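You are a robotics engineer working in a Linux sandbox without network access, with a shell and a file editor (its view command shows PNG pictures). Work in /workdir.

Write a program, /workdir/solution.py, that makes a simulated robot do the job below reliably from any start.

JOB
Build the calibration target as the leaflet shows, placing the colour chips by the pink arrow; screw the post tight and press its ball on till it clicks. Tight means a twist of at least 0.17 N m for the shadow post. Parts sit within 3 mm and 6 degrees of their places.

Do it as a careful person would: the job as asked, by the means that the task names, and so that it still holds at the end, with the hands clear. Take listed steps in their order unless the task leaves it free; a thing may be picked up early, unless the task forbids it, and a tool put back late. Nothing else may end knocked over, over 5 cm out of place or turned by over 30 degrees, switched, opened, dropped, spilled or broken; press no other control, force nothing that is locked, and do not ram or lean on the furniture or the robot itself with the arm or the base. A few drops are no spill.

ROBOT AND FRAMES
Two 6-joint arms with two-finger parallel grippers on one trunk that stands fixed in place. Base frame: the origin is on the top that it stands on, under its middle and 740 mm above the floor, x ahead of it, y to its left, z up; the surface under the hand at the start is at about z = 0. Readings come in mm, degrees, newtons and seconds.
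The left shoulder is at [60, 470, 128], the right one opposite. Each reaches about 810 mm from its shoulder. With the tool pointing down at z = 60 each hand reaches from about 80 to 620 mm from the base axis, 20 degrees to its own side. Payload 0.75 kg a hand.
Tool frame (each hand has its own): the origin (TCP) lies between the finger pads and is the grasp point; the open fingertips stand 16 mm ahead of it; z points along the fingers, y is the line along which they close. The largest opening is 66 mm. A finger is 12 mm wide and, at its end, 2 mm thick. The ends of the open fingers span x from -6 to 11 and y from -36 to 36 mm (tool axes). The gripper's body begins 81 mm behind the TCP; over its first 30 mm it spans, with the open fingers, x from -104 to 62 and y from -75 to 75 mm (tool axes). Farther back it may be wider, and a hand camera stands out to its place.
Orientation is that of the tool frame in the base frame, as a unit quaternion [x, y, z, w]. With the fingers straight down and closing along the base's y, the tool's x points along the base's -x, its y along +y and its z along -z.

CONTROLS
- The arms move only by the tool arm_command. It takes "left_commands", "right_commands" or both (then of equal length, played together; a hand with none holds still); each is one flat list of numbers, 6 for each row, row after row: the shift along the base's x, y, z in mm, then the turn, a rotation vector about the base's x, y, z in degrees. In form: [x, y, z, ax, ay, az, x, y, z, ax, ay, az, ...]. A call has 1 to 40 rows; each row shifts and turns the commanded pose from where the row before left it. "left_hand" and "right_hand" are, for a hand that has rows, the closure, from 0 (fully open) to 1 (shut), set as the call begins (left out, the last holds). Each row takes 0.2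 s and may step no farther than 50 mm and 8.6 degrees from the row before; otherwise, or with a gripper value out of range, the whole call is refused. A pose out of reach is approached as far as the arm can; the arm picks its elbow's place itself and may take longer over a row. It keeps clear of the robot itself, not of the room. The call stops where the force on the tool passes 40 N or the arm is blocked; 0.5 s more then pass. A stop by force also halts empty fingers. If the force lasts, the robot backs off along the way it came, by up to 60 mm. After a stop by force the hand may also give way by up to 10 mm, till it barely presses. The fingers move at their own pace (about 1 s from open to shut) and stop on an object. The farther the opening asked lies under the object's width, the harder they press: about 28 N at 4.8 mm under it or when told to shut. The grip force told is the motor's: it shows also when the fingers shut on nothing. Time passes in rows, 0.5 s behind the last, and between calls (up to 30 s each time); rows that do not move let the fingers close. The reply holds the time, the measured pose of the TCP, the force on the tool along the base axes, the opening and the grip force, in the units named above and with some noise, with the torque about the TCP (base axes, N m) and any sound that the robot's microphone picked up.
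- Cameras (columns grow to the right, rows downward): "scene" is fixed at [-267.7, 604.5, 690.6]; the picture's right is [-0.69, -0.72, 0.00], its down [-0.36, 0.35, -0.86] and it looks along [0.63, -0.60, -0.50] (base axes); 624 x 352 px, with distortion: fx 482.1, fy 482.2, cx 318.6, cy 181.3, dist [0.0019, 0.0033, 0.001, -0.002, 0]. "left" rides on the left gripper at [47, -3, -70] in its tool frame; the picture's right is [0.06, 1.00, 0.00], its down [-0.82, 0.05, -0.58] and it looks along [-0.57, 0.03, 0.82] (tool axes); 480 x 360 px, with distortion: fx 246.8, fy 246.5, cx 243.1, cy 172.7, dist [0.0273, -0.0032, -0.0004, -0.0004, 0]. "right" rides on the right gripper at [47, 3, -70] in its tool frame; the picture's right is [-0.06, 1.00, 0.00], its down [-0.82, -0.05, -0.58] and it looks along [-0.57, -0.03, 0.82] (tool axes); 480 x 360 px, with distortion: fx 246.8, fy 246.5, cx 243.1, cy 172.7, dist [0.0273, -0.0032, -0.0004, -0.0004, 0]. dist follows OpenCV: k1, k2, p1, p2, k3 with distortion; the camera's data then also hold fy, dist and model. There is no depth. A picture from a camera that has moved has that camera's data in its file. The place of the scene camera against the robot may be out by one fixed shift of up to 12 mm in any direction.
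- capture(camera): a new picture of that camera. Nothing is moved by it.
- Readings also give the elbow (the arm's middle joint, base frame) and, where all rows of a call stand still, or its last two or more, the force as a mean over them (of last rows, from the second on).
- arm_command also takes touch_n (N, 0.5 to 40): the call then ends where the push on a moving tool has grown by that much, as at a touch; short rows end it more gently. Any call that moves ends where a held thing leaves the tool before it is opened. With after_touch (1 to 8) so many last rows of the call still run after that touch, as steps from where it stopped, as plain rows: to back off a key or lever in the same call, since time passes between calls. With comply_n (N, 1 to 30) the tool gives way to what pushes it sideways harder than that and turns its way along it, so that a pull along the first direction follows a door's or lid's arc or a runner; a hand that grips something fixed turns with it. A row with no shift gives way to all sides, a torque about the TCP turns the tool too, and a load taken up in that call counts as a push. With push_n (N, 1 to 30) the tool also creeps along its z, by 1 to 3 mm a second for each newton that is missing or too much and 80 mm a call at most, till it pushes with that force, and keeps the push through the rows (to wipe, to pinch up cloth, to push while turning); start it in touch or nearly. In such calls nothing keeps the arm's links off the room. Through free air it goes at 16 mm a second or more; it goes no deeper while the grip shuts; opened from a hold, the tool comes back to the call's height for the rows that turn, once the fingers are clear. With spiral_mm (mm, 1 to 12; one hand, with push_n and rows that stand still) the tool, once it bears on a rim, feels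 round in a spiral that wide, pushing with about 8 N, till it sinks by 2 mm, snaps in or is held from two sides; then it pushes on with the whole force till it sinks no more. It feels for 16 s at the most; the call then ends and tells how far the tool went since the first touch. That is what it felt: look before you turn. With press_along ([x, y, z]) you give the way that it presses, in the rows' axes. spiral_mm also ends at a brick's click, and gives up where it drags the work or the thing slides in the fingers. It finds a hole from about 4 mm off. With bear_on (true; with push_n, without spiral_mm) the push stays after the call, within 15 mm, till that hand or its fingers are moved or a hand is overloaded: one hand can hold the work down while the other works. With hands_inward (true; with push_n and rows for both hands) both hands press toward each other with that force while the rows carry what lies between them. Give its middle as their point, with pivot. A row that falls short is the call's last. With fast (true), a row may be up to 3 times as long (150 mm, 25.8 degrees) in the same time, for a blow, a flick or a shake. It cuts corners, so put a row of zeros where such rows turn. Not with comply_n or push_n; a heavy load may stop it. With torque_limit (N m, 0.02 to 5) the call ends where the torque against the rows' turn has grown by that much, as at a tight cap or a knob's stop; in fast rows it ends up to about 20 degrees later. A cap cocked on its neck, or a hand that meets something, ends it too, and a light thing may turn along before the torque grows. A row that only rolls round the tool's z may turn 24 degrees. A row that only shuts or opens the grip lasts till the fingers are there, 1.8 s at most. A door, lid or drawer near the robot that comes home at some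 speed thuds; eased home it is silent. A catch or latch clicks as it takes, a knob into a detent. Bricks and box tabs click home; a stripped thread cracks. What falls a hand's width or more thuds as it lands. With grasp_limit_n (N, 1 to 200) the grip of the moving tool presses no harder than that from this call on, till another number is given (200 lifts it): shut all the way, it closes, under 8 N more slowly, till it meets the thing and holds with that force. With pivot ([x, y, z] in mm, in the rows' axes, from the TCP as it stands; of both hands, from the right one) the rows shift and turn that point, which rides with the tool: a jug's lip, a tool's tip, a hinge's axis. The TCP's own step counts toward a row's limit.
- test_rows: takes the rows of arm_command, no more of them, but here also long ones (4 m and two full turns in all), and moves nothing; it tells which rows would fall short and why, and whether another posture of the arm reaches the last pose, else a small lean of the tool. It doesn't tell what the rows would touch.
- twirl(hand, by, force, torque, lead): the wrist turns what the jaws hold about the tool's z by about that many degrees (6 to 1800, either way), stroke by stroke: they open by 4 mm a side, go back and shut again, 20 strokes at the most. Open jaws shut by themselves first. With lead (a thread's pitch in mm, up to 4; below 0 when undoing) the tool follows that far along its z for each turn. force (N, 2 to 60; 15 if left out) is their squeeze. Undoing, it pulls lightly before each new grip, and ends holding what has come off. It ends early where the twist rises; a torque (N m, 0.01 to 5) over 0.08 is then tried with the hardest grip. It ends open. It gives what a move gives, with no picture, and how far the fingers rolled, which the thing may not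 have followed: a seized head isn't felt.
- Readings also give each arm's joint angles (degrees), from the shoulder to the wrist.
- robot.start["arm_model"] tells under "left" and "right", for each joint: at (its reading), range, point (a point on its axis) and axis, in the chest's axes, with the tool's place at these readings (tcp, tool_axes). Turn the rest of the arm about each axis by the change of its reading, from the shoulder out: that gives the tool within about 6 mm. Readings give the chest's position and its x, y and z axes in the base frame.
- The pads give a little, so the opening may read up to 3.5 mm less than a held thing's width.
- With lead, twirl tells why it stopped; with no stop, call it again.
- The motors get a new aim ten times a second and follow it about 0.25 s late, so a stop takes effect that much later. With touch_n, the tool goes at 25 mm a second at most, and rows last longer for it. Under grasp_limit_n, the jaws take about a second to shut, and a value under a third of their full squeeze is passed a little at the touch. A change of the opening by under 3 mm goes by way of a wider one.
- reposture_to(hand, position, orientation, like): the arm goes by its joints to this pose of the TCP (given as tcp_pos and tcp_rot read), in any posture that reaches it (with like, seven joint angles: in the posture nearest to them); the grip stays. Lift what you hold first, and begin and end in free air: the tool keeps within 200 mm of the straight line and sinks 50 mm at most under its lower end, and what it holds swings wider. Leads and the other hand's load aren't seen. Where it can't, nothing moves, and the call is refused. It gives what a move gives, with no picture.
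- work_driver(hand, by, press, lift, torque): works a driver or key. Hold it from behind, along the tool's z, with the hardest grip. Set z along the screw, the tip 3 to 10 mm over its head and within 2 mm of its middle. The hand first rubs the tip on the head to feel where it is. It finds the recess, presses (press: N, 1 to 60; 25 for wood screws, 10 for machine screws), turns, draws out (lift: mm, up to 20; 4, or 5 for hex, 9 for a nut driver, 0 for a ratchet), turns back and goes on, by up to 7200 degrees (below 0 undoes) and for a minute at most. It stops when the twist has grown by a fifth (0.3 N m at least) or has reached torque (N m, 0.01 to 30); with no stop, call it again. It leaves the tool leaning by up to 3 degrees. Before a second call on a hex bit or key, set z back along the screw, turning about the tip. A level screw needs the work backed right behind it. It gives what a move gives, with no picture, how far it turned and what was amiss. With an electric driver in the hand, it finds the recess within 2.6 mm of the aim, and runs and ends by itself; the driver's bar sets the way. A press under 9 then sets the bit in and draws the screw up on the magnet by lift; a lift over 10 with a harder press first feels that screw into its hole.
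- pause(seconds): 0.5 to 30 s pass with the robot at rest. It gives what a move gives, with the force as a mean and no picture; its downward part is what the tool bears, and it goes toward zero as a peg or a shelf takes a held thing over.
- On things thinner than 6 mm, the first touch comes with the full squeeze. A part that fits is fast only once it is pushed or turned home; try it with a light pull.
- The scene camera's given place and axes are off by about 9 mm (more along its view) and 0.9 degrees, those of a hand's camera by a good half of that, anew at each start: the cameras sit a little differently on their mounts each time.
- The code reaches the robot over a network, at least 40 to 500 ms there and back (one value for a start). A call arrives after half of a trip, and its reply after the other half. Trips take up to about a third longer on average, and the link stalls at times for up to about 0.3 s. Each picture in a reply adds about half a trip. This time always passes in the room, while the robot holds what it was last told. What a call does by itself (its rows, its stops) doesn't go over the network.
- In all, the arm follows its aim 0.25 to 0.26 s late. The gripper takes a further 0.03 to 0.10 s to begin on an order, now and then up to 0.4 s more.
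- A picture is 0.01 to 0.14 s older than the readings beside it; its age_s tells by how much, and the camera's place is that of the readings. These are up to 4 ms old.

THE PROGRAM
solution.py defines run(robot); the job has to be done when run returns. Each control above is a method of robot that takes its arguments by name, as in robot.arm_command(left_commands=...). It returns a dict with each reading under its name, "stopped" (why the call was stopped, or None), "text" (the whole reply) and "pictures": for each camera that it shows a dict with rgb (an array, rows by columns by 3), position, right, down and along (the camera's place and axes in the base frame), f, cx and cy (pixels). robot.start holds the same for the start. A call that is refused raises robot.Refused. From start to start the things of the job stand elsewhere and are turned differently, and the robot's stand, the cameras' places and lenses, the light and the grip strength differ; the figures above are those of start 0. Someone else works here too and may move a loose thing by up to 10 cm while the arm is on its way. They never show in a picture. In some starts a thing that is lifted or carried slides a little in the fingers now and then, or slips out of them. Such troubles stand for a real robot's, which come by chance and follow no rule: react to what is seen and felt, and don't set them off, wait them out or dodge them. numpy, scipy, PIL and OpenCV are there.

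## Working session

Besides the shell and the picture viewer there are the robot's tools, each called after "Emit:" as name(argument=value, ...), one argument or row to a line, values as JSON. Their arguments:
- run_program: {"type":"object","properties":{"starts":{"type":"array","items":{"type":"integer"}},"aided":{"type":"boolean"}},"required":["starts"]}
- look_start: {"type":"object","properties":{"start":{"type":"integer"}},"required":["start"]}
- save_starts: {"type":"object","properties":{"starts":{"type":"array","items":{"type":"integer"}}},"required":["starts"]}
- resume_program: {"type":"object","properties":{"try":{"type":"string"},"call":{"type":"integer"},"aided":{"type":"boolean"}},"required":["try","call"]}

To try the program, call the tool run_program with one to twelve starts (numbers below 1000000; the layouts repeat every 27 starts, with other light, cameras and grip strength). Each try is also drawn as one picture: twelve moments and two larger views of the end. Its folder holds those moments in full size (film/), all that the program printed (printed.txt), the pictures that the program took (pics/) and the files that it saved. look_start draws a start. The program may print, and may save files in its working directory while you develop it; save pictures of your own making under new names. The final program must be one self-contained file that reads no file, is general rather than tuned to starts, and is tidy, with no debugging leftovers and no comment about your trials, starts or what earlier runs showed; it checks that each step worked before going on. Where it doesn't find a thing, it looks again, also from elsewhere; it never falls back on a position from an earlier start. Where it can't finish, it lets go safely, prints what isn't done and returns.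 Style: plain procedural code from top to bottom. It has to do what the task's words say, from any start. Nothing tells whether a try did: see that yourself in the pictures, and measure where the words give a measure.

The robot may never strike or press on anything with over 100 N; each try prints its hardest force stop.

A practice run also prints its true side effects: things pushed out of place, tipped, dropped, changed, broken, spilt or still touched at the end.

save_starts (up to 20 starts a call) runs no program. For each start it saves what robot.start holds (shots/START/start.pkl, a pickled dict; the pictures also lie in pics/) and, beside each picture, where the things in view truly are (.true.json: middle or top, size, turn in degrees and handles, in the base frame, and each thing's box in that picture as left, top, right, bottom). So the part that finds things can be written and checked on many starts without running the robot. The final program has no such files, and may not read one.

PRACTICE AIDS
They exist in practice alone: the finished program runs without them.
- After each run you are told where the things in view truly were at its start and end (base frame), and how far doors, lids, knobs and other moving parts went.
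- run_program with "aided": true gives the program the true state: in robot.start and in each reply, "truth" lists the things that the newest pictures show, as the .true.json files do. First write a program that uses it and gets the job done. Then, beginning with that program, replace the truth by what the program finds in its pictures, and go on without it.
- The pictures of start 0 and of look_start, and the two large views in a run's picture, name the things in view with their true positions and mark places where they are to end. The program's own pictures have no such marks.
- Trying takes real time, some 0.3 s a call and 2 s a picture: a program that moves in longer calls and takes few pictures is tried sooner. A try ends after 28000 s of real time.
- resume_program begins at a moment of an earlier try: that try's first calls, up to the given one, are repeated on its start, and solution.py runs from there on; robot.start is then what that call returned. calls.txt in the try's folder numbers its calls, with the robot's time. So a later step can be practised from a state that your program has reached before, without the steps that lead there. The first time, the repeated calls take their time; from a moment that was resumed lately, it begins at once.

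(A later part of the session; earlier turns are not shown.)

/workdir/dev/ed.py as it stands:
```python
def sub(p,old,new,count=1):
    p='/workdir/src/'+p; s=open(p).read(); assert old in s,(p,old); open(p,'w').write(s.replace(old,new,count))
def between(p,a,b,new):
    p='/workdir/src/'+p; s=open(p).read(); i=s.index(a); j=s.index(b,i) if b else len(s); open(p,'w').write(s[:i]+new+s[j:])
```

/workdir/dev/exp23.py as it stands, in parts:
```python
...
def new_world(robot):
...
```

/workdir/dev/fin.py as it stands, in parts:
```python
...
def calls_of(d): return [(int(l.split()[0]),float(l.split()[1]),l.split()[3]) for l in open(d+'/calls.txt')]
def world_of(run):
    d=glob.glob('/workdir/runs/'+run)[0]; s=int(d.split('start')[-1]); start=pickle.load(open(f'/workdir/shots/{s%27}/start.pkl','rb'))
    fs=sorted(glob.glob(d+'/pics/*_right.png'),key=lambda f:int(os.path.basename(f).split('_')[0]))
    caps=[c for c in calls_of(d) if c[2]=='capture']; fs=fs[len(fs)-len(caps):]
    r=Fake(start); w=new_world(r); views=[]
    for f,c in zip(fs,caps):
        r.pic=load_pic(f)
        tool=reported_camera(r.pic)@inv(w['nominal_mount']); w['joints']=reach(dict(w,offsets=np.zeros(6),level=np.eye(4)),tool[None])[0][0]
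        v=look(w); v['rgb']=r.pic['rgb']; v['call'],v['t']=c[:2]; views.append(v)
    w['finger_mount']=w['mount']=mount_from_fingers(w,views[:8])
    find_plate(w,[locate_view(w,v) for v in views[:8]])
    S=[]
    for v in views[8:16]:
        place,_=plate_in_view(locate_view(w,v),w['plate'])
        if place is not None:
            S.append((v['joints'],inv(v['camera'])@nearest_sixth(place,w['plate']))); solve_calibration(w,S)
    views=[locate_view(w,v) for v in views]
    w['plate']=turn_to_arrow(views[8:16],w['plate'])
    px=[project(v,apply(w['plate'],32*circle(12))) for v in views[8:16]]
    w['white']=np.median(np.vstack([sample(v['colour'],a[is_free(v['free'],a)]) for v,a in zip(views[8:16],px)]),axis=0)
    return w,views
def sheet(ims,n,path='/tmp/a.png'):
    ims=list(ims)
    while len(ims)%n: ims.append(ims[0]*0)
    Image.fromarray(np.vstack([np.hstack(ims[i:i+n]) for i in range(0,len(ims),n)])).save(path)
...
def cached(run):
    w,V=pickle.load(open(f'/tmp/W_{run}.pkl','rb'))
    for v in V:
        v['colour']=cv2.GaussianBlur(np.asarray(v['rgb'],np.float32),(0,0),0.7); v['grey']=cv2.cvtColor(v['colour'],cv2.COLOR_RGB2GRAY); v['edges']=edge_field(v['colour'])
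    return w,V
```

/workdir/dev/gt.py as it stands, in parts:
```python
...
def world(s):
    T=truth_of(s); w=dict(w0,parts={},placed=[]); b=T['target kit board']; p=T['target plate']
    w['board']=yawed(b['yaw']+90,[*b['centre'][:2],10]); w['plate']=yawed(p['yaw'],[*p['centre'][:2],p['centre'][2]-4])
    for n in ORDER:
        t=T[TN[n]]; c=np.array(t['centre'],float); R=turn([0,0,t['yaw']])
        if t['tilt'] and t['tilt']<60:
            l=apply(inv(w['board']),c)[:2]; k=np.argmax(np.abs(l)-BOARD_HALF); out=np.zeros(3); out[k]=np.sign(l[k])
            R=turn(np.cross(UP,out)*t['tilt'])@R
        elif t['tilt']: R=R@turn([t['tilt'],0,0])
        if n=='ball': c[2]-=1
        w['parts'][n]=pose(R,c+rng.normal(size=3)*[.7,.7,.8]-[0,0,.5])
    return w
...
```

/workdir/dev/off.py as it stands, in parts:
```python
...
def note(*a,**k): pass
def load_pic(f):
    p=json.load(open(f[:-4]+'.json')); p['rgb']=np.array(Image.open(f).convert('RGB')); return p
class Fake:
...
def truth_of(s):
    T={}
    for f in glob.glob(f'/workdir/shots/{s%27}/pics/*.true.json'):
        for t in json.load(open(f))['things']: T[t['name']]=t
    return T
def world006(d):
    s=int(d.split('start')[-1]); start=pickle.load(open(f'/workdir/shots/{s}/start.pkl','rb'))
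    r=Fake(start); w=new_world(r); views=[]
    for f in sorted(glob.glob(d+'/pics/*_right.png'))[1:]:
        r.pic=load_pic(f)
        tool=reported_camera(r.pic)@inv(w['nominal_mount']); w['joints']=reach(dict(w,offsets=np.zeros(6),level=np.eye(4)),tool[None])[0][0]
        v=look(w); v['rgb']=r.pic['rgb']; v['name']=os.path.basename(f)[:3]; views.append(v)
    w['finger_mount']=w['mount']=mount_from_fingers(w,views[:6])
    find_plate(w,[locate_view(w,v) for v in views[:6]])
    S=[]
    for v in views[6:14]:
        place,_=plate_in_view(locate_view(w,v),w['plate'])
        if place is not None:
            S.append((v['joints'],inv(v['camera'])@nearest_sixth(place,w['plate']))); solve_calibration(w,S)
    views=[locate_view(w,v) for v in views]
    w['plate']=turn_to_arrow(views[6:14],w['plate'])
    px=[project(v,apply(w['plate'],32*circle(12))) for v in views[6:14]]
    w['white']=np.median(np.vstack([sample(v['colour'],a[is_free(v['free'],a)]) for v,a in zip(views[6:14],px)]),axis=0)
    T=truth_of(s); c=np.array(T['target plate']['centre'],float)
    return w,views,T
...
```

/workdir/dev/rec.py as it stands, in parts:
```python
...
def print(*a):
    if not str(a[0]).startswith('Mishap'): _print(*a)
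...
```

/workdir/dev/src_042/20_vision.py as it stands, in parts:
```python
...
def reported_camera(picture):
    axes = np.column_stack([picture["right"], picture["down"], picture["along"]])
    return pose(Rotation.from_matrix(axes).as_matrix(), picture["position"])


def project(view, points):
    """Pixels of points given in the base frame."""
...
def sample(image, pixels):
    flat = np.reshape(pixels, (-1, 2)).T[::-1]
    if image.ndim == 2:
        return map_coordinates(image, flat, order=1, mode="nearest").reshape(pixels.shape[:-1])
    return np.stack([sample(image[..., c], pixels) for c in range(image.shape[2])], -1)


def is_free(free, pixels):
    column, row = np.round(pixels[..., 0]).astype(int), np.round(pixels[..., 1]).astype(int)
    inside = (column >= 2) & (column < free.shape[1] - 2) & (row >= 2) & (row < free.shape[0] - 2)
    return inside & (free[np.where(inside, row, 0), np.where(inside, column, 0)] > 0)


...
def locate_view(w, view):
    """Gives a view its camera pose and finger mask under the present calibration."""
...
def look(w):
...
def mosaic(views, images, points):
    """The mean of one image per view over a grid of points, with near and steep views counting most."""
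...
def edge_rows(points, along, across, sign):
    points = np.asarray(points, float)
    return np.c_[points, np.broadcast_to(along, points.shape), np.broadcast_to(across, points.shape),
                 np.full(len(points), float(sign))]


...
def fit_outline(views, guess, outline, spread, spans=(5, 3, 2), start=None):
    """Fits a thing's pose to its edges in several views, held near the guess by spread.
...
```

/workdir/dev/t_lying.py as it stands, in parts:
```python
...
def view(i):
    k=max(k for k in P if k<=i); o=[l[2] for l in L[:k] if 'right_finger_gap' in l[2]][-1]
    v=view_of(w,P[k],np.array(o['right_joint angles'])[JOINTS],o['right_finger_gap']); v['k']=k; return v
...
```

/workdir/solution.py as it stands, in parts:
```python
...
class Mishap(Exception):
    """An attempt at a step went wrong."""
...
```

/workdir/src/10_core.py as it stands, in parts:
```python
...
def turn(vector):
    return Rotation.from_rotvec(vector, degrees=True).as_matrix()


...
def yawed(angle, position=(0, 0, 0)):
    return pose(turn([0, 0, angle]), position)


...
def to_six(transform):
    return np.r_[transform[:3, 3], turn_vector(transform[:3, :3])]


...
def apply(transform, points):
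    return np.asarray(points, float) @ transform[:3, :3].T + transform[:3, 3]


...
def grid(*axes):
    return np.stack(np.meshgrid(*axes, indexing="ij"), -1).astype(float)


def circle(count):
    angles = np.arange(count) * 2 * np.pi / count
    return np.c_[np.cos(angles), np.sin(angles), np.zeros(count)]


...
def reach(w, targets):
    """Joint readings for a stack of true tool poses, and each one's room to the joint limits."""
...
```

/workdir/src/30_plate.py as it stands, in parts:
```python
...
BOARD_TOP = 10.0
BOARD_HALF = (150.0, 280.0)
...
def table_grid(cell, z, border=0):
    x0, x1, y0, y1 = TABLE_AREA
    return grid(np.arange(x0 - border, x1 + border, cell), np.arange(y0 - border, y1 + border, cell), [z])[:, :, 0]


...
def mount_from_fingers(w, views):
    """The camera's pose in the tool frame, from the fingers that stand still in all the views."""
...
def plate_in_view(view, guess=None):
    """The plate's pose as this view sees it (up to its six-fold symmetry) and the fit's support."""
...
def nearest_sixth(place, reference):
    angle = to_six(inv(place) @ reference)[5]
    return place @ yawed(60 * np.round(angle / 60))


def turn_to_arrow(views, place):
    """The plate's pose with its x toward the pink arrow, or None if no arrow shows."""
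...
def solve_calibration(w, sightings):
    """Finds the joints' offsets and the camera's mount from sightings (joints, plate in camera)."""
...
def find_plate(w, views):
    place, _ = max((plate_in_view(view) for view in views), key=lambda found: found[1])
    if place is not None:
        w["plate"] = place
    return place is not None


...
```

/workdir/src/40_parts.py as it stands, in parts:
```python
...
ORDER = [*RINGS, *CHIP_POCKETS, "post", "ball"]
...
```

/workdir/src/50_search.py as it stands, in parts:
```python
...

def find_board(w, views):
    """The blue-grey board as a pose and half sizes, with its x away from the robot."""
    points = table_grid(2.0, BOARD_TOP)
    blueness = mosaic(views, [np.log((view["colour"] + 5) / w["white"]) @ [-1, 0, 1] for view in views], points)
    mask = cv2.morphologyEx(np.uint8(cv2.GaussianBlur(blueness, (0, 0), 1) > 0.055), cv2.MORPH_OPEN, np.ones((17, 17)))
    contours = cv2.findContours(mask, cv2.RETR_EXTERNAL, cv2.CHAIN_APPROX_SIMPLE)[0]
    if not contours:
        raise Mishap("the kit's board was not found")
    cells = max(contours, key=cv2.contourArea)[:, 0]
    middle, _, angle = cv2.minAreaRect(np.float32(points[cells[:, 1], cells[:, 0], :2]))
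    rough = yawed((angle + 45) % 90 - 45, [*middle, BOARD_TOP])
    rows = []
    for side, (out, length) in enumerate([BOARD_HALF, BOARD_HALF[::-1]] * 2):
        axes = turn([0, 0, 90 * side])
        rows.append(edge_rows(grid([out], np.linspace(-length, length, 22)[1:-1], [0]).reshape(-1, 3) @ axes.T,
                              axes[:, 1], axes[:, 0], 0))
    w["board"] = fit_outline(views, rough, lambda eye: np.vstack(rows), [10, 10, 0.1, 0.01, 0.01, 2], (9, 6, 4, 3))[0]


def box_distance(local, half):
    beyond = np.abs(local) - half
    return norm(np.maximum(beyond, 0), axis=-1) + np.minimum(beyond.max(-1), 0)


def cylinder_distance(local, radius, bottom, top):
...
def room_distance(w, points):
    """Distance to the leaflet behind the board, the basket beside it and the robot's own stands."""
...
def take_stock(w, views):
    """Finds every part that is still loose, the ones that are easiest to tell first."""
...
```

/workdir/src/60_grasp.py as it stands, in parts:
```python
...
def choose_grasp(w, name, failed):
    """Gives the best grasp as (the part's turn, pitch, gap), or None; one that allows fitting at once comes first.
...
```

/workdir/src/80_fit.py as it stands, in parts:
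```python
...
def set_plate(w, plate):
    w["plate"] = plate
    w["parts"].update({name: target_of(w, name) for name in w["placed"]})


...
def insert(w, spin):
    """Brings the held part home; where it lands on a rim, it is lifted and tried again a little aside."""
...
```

View /tmp/a.png

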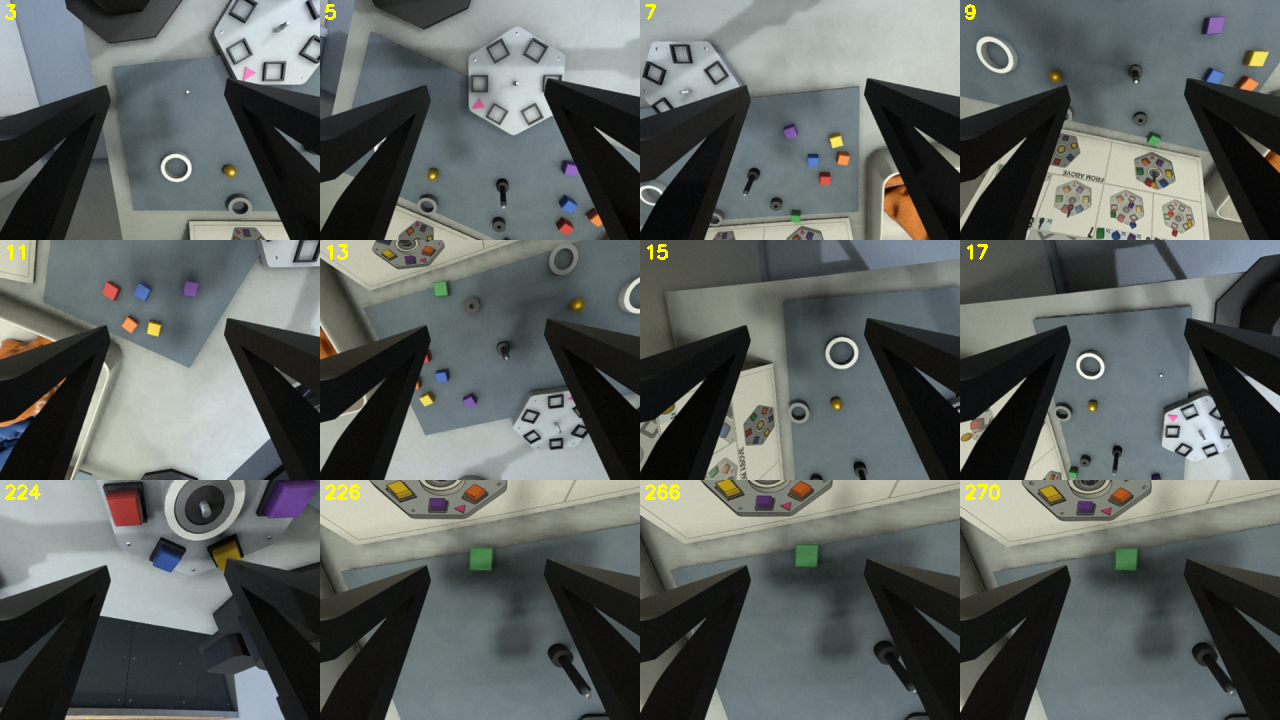

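```bash
cd /workdir; cat > /tmp/b1.py <<'E'
import sys; sys.path.insert(0,'/workdir/dev')
from fin import *
ims=[]
for run in ('049_start203','048_start176'):
    w,V=world_of(run); views=V[:16]
    find_board(w,views); print(run,'board',to_six(w['board']),'plate',to_six(w['plate']),'white',w['white'])
    points=table_grid(2.0,BOARD_TOP)
    b=mosaic(views,[np.log((v["colour"]+5)/w["white"])@[-1,0,1] for v in views],points)
    im=np.uint8(np.clip(np.dstack([mosaic(views,[v['colour'][...,c] for v in views],points) for c in range(3)]),0,255))
    m=cv2.morphologyEx(np.uint8(cv2.GaussianBlur(b,(0,0),1)>0.055),cv2.MORPH_OPEN,np.ones((17,17)))
    c=apply(w['board'],[[150,280,0],[150,-280,0],[-150,-280,0],[-150,280,0]]); px=np.int32((c[:,1::-1]-[-590,40])/2)
    a=np.ascontiguousarray(im); cv2.polylines(a,[px],True,(255,0,0),1)
    ims+=[a,np.dstack([np.uint8(np.clip(b*600+100,0,255))]*3),np.dstack([m*255]*3)]
    take_stock(w,views); print({k:np.round(p[:3,3]).tolist() for k,p in w['parts'].items() if k in('green chip','post','ball')})
    for k in ORDER[:8]: w['parts'].pop(k,None); w['placed'].append(k)
    set_plate(w,w['plate']); g=choose_grasp(w,'green chip',[]); print('grasp',g and g[1:],room_distance(w,w['parts']['green chip'][:3,3]))
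    pickle.dump((w|{'robot':None},[{k:x for k,x in v.items() if k not in('colour','grey','edges')} for v in V]),open(f'/tmp/W_{run}.pkl','wb'))
sheet(ims,3)
E
python3 /tmp/b1.py
```

```text
049_start203 board [ 338.91 -237.42   10.02    0.      0.     -2.02] plate [ 192.26 -248.01   22.56    1.6    -4.44  -37.13] white [190.92 199.94 204.91]
{'green chip': [515.0, -113.0, 16.0], 'ball': [423.0, -322.0, 18.0], 'post': [385.0, -184.0, 41.0]}
grasp None 4.152516471491227
048_start176 board [ 368.03 -237.58   10.02    0.      0.     -1.88] plate [ 192.5  -247.74   22.78    1.73   -4.52  -37.03] white [221.76 229.11 225.29]
{'green chip': [515.0, -112.0, 18.0], 'ball': [422.0, -321.0, 18.0], 'post': [385.0, -184.0, 42.0]}
grasp (15.0, 38.0) 30.526970464465492
```

View /tmp/a.png

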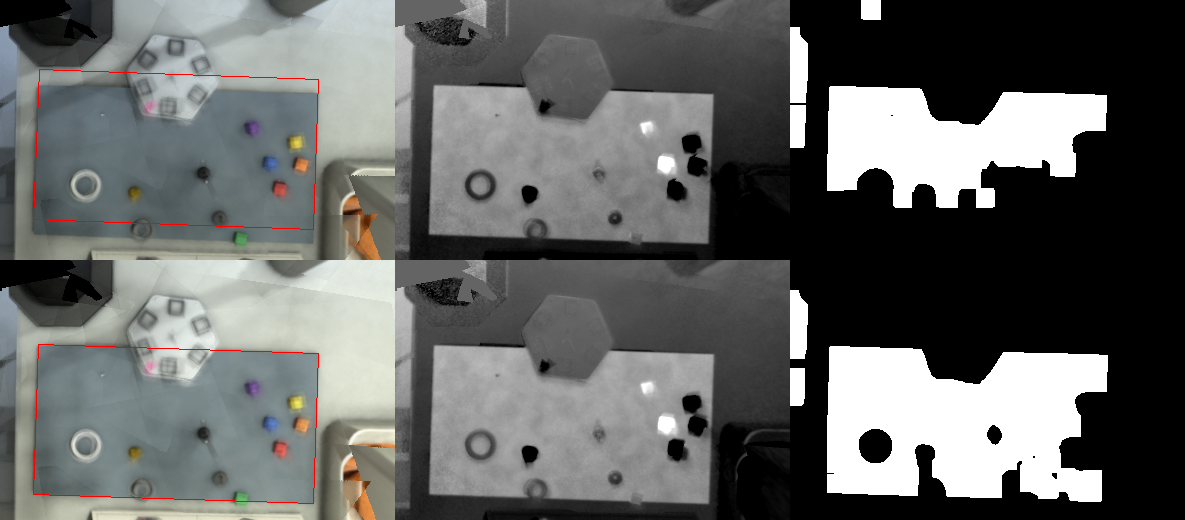

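```bash
cd /workdir; cat > /tmp/b2.py <<'E'
import sys; sys.path.insert(0,'/workdir/dev')
from fin import *
for run in ('049_start203','048_start176'):
    w,V=cached(run); views=V[:16]; points=table_grid(2.0,BOARD_TOP)
    b=cv2.GaussianBlur(mosaic(views,[np.log((v["colour"]+5)/w["white"])@[-1,0,1] for v in views],points),(0,0),1)
    print(run,np.isnan(b).sum()); print(np.round(b[70:258:12,20:340:24]*100).astype(int))
E
python3 /tmp/b2.py; sed -n '/^def mosaic/,/^$/p;/^def laid_on/,/^$/p' src/20_vision.py; ls runs | grep -c start; df -h /tmp | tail -1
```

```text
049_start203 0
[[ -1  -4  -5  -5  -6  -2  -1  -1  -1  -6  -6  -6  -7  -6]
 [ -2  -4  -5  -9  -8   0  -2  -2  -2  -6  -7  -7  -7  -7]
 [ -4  12  12  13  13  -2  -2  -3   7   9  10   7   5  -8]
 [ -5  13  10  13  11   0  -3  -3   9   8   9  10   9  -8]
 [ -6  11  10  12  11   9   3  -2  10   8   8  10   8  -9]
 [ -7  11  10   9  10   9   9   9   8   9  12   8   8 -10]
 [ -8   9   9  10   8   8   7   8   9   9   8   4   2 -11]
 [ -9  10   9   9   7   8   8   8   8   7   7   6   2 -11]
 [-10   9   8   9   9   6   9   7   7   6   7   7 -34 -20]
 [-10   8   5  -3   9   8   7   7   4   6   5   6  -2 -22]
 [-10   7   4   0   8 -29   7   6   5   6   5 -82   3 -21]
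 [-11   6   6   3   8   4   6   6   5   3   4  -2   3 -21]
 [-12   5   6   5   5   5   6   5   4   4   3   4   3 -18]
 [-13   5   6   5   6  -2   4   3   4   4   4   4   3 -19]
 [-14 -14 -12 -12  -8  -9  -3   1   2   1   4   4   4 -19]
 [-14 -14 -13 -15 -15 -15 -16 -14 -15 -13 -14 -14 -14 -19]]
048_start176 0
[[ -2  -4  -5  -5  -5  -1   0   0  -1  -5  -5  -5  -5  -5]
 [ -2  -5  -6  -8  -6   0  -1  -1  -1  -5  -6  -6  -6  -6]
 [ -2  12  12  13  13  -2  -1  -1   7  10  11   7   6  -6]
 [ -4  13  10  13  11   2  -2  -2  10   9  10  12  11  -6]
 [ -5  11  11  12  12  10   4  -1  12   9  10  12  10  -7]
 [ -6  12  10  11  11  11  11  11  10  11  14  10  10  -7]
 [ -7  10  10  11   9  10   9  10  11  10  10   7   3  -8]
 [ -8  10  10  10   9   9   9  10  10  10   9   8   0  -9]
 [ -8  10   9  10  10   8  11   8   9   9   8  10 -41 -18]
 [ -8   9   7   0  11  10   9   9   7   9   8   1   1 -19]
 [ -9   8   7   3  10 -28   9   8   8   9   8 -83   5 -17]
 [ -9   7   9   6  10   6   8   9   8   6   7   0   6 -15]
 [-10   6   8   8   8   8   9   8   7   7   6   8   6 -16]
 [-10   7   9   8   9   1   7   7   7   7   7   7   7 -17]
 [-11 -11 -10  -9  -6  -6   1   4   5   4   6   7   7 -16]
 [-11 -11 -10 -12 -12 -13 -13 -11 -11 -10 -10 -11 -10 -17]]
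def laid_on(view, image, points):
    """The picture laid onto a grid of points, and which of them it shows."""
    pixels = project(view, points).astype(np.float32)
    flat = cv2.remap(image, pixels[..., 0], pixels[..., 1], cv2.INTER_LINEAR, borderMode=cv2.BORDER_REPLICATE)
    return flat, is_free(view["free"], pixels)

def mosaic(views, images, points):
    """The mean of one image per view over a grid of points, with near and steep views counting most."""
    total, weight = 0.0, 1e-12
    for view, image in zip(views, images):
        flat, shown = laid_on(view, np.float32(image), points)
        sight = view["camera"][:3, 3] - points
        trust = shown * (sight[..., 2] / (sight ** 2).sum(-1)) ** 3
        total, weight = total + flat * trust, weight + trust
    return np.float32(total / weight)

135
/dev/vda        252G  7.6G   74G  10% /
```

```bash
cd /workdir; cp src/50_search.py /tmp/50_old.py; python3 - <<'E'
import sys; sys.path.insert(0,'dev')
from ed import *
between('50_search.py','def find_board(','def box_distance(','''def find_board(w, views):
    """Finds the board, which is bluer than the table all round its edge; its x is away from the robot."""
    cell = 2.0
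    points = table_grid(cell, BOARD_TOP)
    blueness = mosaic(views, [np.log((view["colour"] + 5) / w["white"]) @ [-1, 0, 1] for view in views], points)
    offsets, options = cell * grid(np.arange(-170, 171), np.arange(-170, 171)), []
    for angle in range(-30, 31, 2):
        outside = box_distance(offsets @ turn([0, 0, angle])[:2, :2], BOARD_HALF)
        pattern = np.float32(-outside * np.exp(-(outside / 8) ** 2))
        pattern -= np.abs(pattern) * pattern.sum() / np.abs(pattern).sum()
        score = cv2.filter2D(np.clip(blueness, -0.2, 0.2), -1, pattern, borderType=cv2.BORDER_REPLICATE)
        at = np.unravel_index(score.argmax(), score.shape)
        options.append((score[at], yawed(angle, points[at])))
    rows = []
    for side, (out, length) in enumerate([BOARD_HALF, BOARD_HALF[::-1]] * 2):
        axes = turn([0, 0, 90 * side])
        rows.append(edge_rows(grid([out], np.linspace(-length, length, 22)[1:-1], [0]).reshape(-1, 3) @ axes.T,
                              axes[:, 1], axes[:, 0], 0))
    w["board"], share, _ = fit_outline(views, max(options, key=lambda option: option[0])[1], lambda eye: np.vstack(rows),
                                       [10, 10, 0.1, 0.01, 0.01, 2], (9, 6, 4, 3))
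    note("board", share=share, scores=[option[0] for option in options])


''')
E
cat > /tmp/b3.py <<'E'
import sys; sys.path.insert(0,'/workdir/dev')
from fin import *
import off, fin, time
from multiprocessing import Pool
old={**vars(off)}; exec(open('/tmp/50_old.py').read(),old)
def one(run):
    try:
        d='/workdir/runs/'+run; s=int(run.split('start')[-1]); T=truth_of(s)
        C=calls_of(d); fin.calls_of=lambda d:C
        start=pickle.load(open(f'/workdir/shots/{s%27}/start.pkl','rb'))
        fs=sorted(glob.glob(d+'/pics/*_right.png'),key=lambda f:int(os.path.basename(f).split('_')[0]))
        n=len([c for c in C if c[2]=='capture']); fs=fs[len(fs)-n:][:16]
        r=Fake(start); w=new_world(r); views=[]
        for f in fs:
            r.pic=load_pic(f); tool=reported_camera(r.pic)@inv(w['nominal_mount']); w['joints']=reach(dict(w,offsets=np.zeros(6),level=np.eye(4)),tool[None])[0][0]; views.append(look(w))
        w['finger_mount']=w['mount']=mount_from_fingers(w,views[:8]); find_plate(w,[locate_view(w,v) for v in views[:8]]); S=[]
        for v in views[8:16]:
            place,_=plate_in_view(locate_view(w,v),w['plate'])
            if place is not None: S.append((v['joints'],inv(v['camera'])@nearest_sixth(place,w['plate']))); solve_calibration(w,S)
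        views=[locate_view(w,v) for v in views]; w['plate']=turn_to_arrow(views[8:16],w['plate'])
        px=[project(v,apply(w['plate'],32*circle(12))) for v in views[8:16]]
        w['white']=np.median(np.vstack([sample(v['colour'],a[is_free(v['free'],a)]) for v,a in zip(views[8:16],px)]),axis=0)
        want=(np.array(T['target kit board']['centre'])-T['target plate']['centre'])[:2]; got={}
        off.note=lambda k,**n: got.update(n)
        old['find_board'](w,views); a=norm((w['board']-w['plate'])[:2,3]-want)
        t=time.time(); find_board(w,views); t=time.time()-t; b=norm((w['board']-w['plate'])[:2,3]-want)
        return run,a,b,got['share'],t
    except Exception as e: return run,repr(e)[:60]
runs=[os.path.basename(d) for d in sorted(glob.glob('/workdir/runs/0*_start*')) if os.path.basename(d)[:3] in('030','033','034','043','046','047','048','049')]
with Pool(2) as p: R=p.map(one,runs,2)
print([r for r in R if len(r)==2]); R=[r for r in R if len(r)>2]; a=np.array([r[1:] for r in R])
print(len(R),'old/new/share/time percentiles 0,50,90,100\n',np.percentile(a,[0,50,90,100],axis=0).T)
print([(r[0],round(r[1]),round(r[2]),round(r[3],2)) for r in R if max(r[1:3])>6])
E
time OMP_NUM_THREADS=1 OPENBLAS_NUM_THREADS=1 python3 /tmp/b3.py
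```

```text
[]
86 old/new/share/time percentiles 0,50,90,100
 [[ 0.01  0.77  1.89 29.39]
 [ 0.01  0.77  1.89  3.3 ]
 [ 0.35  0.67  0.77  0.8 ]
 [ 0.45  0.5   0.73  0.97]]
[('049_start203', 29, 2, 0.61)]
real	2m0.930s
user	3m48.718s
sys	0m2.354s
```

```bash
cd /workdir; python3 - <<'E'
import sys; sys.path.insert(0,'dev')
from ed import *
between('50_search.py','    w["board"], share, _ = fit_outline(','def box_distance(','''    rough = max(options, key=lambda option: option[0])[1]
    w["board"], share, _ = fit_outline(views, rough, lambda eye: np.vstack(rows), [10, 10, 0.1, 0.01, 0.01, 2],
                                       (9, 6, 4, 3))
    if share < 0.2:
        raise Mishap("the kit's board was not found")


''')
E
python3 dev/final.py; cp solution.py dev/solution_050.py; sed -n '/^def find_board/,/^def box_distance/p' solution.py
```

```text
undefined set()
1864 lines
def find_board(w, views):
    """Finds the board, which is bluer than the table all round its edge; its x is away from the robot."""
    cell = 2.0
    points = table_grid(cell, BOARD_TOP)
    blueness = mosaic(views, [np.log((view["colour"] + 5) / w["white"]) @ [-1, 0, 1] for view in views], points)
    offsets, options = cell * grid(np.arange(-170, 171), np.arange(-170, 171)), []
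    for angle in range(-30, 31, 2):
        outside = box_distance(offsets @ turn([0, 0, angle])[:2, :2], BOARD_HALF)
        pattern = np.float32(-outside * np.exp(-(outside / 8) ** 2))
        pattern -= np.abs(pattern) * pattern.sum() / np.abs(pattern).sum()
        score = cv2.filter2D(np.clip(blueness, -0.2, 0.2), -1, pattern, borderType=cv2.BORDER_REPLICATE)
        at = np.unravel_index(score.argmax(), score.shape)
        options.append((score[at], yawed(angle, points[at])))
    rows = []
    for side, (out, length) in enumerate([BOARD_HALF, BOARD_HALF[::-1]] * 2):
        axes = turn([0, 0, 90 * side])
        rows.append(edge_rows(grid([out], np.linspace(-length, length, 22)[1:-1], [0]).reshape(-1, 3) @ axes.T,
                              axes[:, 1], axes[:, 0], 0))
    rough = max(options, key=lambda option: option[0])[1]
    w["board"], share, _ = fit_outline(views, rough, lambda eye: np.vstack(rows), [10, 10, 0.1, 0.01, 0.01, 2],
                                       (9, 6, 4, 3))
    if share < 0.2:
        raise Mishap("the kit's board was not found")


def box_distance(local, half):
```

Emit:
run_program(
  starts=[203],
)

```text
start 203: the program ran to its end; ended at 665 s after 364 calls; force stops 0; side effects: none; picture: runs/050_start203/film.png
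truly, at the start (base frame, mm): target plate middle [180.0, -245.0, 26.0], turned 24.0 degrees; black target ring middle [460.0, -144.0, 17.0], turned -7.0 degrees; grey target ring middle [486.0, -299.0, 17.0], turned -32.0 degrees; white target ring middle [399.0, -413.0, 17.0], turned 159.0 degrees; red colour chip middle [397.0, -27.0, 19.0], turned 82.0 degrees; orange colour chip middle [350.0, 13.0, 19.0], turned -105.0 degrees; yellow colour chip middle [308.0, 1.0, 19.0], turned -169.0 degrees; green colour chip middle [500.0, -104.0, 19.0], turned 78.0 degrees; blue colour chip middle [349.0, -47.0, 19.0], turned -97.0 degrees; purple colour chip middle [279.0, -83.0, 19.0], turned -166.0 degrees; shadow post middle [372.0, -178.0, 42.0], turned 142.0 degrees; post ball middle [412.0, -314.0, 20.0], turned -158.0 degrees; blue t-shirt middle [508.0, 408.0, 39.0], its own corners (two of the hem, then the upper outer ends) [[569.0, 434.0, 5.0], [518.0, 386.0, 5.0], [401.0, 419.0, 5.0], [484.0, 448.0, 5.0]], the middle of its top edge [492.0, 429.0, 82.0], 17% lying open; laundry basket middle [490.0, 288.0, 38.0], turned -180.0 degrees; orange t-shirt middle [480.0, 189.0, 39.0], its own corners (two of the hem, then the upper outer ends) [[475.0, 108.0, 6.0], [457.0, 184.0, 5.0], [578.0, 206.0, 5.0], [407.0, 128.0, 7.0]], the middle of its top edge [533.0, 281.0, 6.0], 17% lying open; target kit board middle [356.0, -232.0, 8.0], turned -91.0 degrees
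truly, at the end (base frame, mm): target plate middle [179.0, -245.0, 26.0], turned 24.0 degrees; black target ring middle [180.0, -245.0, 28.0], turned 32.0 degrees; grey target ring middle [179.0, -245.0, 28.0], turned -9.0 degrees; white target ring middle [179.0, -245.0, 28.0], turned -148.0 degrees; red colour chip middle [154.0, -191.0, 28.0], turned 114.0 degrees; orange colour chip middle [238.0, -251.0, 35.0], turned -96.0 degrees; yellow colour chip middle [143.0, -294.0, 27.0], turned -126.0 degrees; green colour chip middle [214.0, -197.0, 33.0], turned 144.0 degrees; blue colour chip middle [119.0, -238.0, 25.0], turned -96.0 degrees; purple colour chip middle [203.0, -300.0, 32.0], turned -156.0 degrees; shadow post middle [176.0, -245.0, 66.0], turned -57.0 degrees; post ball middle [173.0, -245.0, 101.0], turned -106.0 degrees; blue t-shirt middle [508.0, 408.0, 39.0], its own corners (two of the hem, then the upper outer ends) [[569.0, 434.0, 5.0], [518.0, 386.0, 5.0], [401.0, 419.0, 5.0], [484.0, 448.0, 5.0]], the middle of its top edge [492.0, 429.0, 82.0], 17% lying open; target kit board middle [356.0, -232.0, 8.0], turned -91.0 degrees; laundry basket middle [490.0, 288.0, 38.0], turned -180.0 degrees; orange t-shirt middle [480.0, 189.0, 39.0], its own corners (two of the hem, then the upper outer ends) [[475.0, 108.0, 6.0], [457.0, 184.0, 5.0], [578.0, 206.0, 5.0], [407.0, 128.0, 7.0]], the middle of its top edge [533.0, 281.0, 6.0], 17% lying open
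The calibration target is built; the post was tightened with 0.27 N m.
```

```bash
cd /workdir && ls runs | tail -5 && cmp solution.py dev/solution_050.py && echo same && wc -l solution.py && ls runs | sed 's/.*start//' | sort -n | uniq | tr '\n' ' '
```

```text
049_start187
049_start188
049_start203
049_start210
050_start203
same
1864 solution.py
0 3 4 5 7 10 12 13 14 17 18 20 22 25 27 28 29 31 33 35 36 39 41 42 48 49 57 59 64 65 67 70 73 77 78 81 83 85 87 88 89 98 99 106 107 109 110 115 122 123 125 126 128 129 130 133 134 135 138 139 140 141 143 144 145 146 147 148 149 150 151 154 156 157 158 159 163 164 169 171 172 176 177 179 180 182 183 184 186 187 188 203 210 
```

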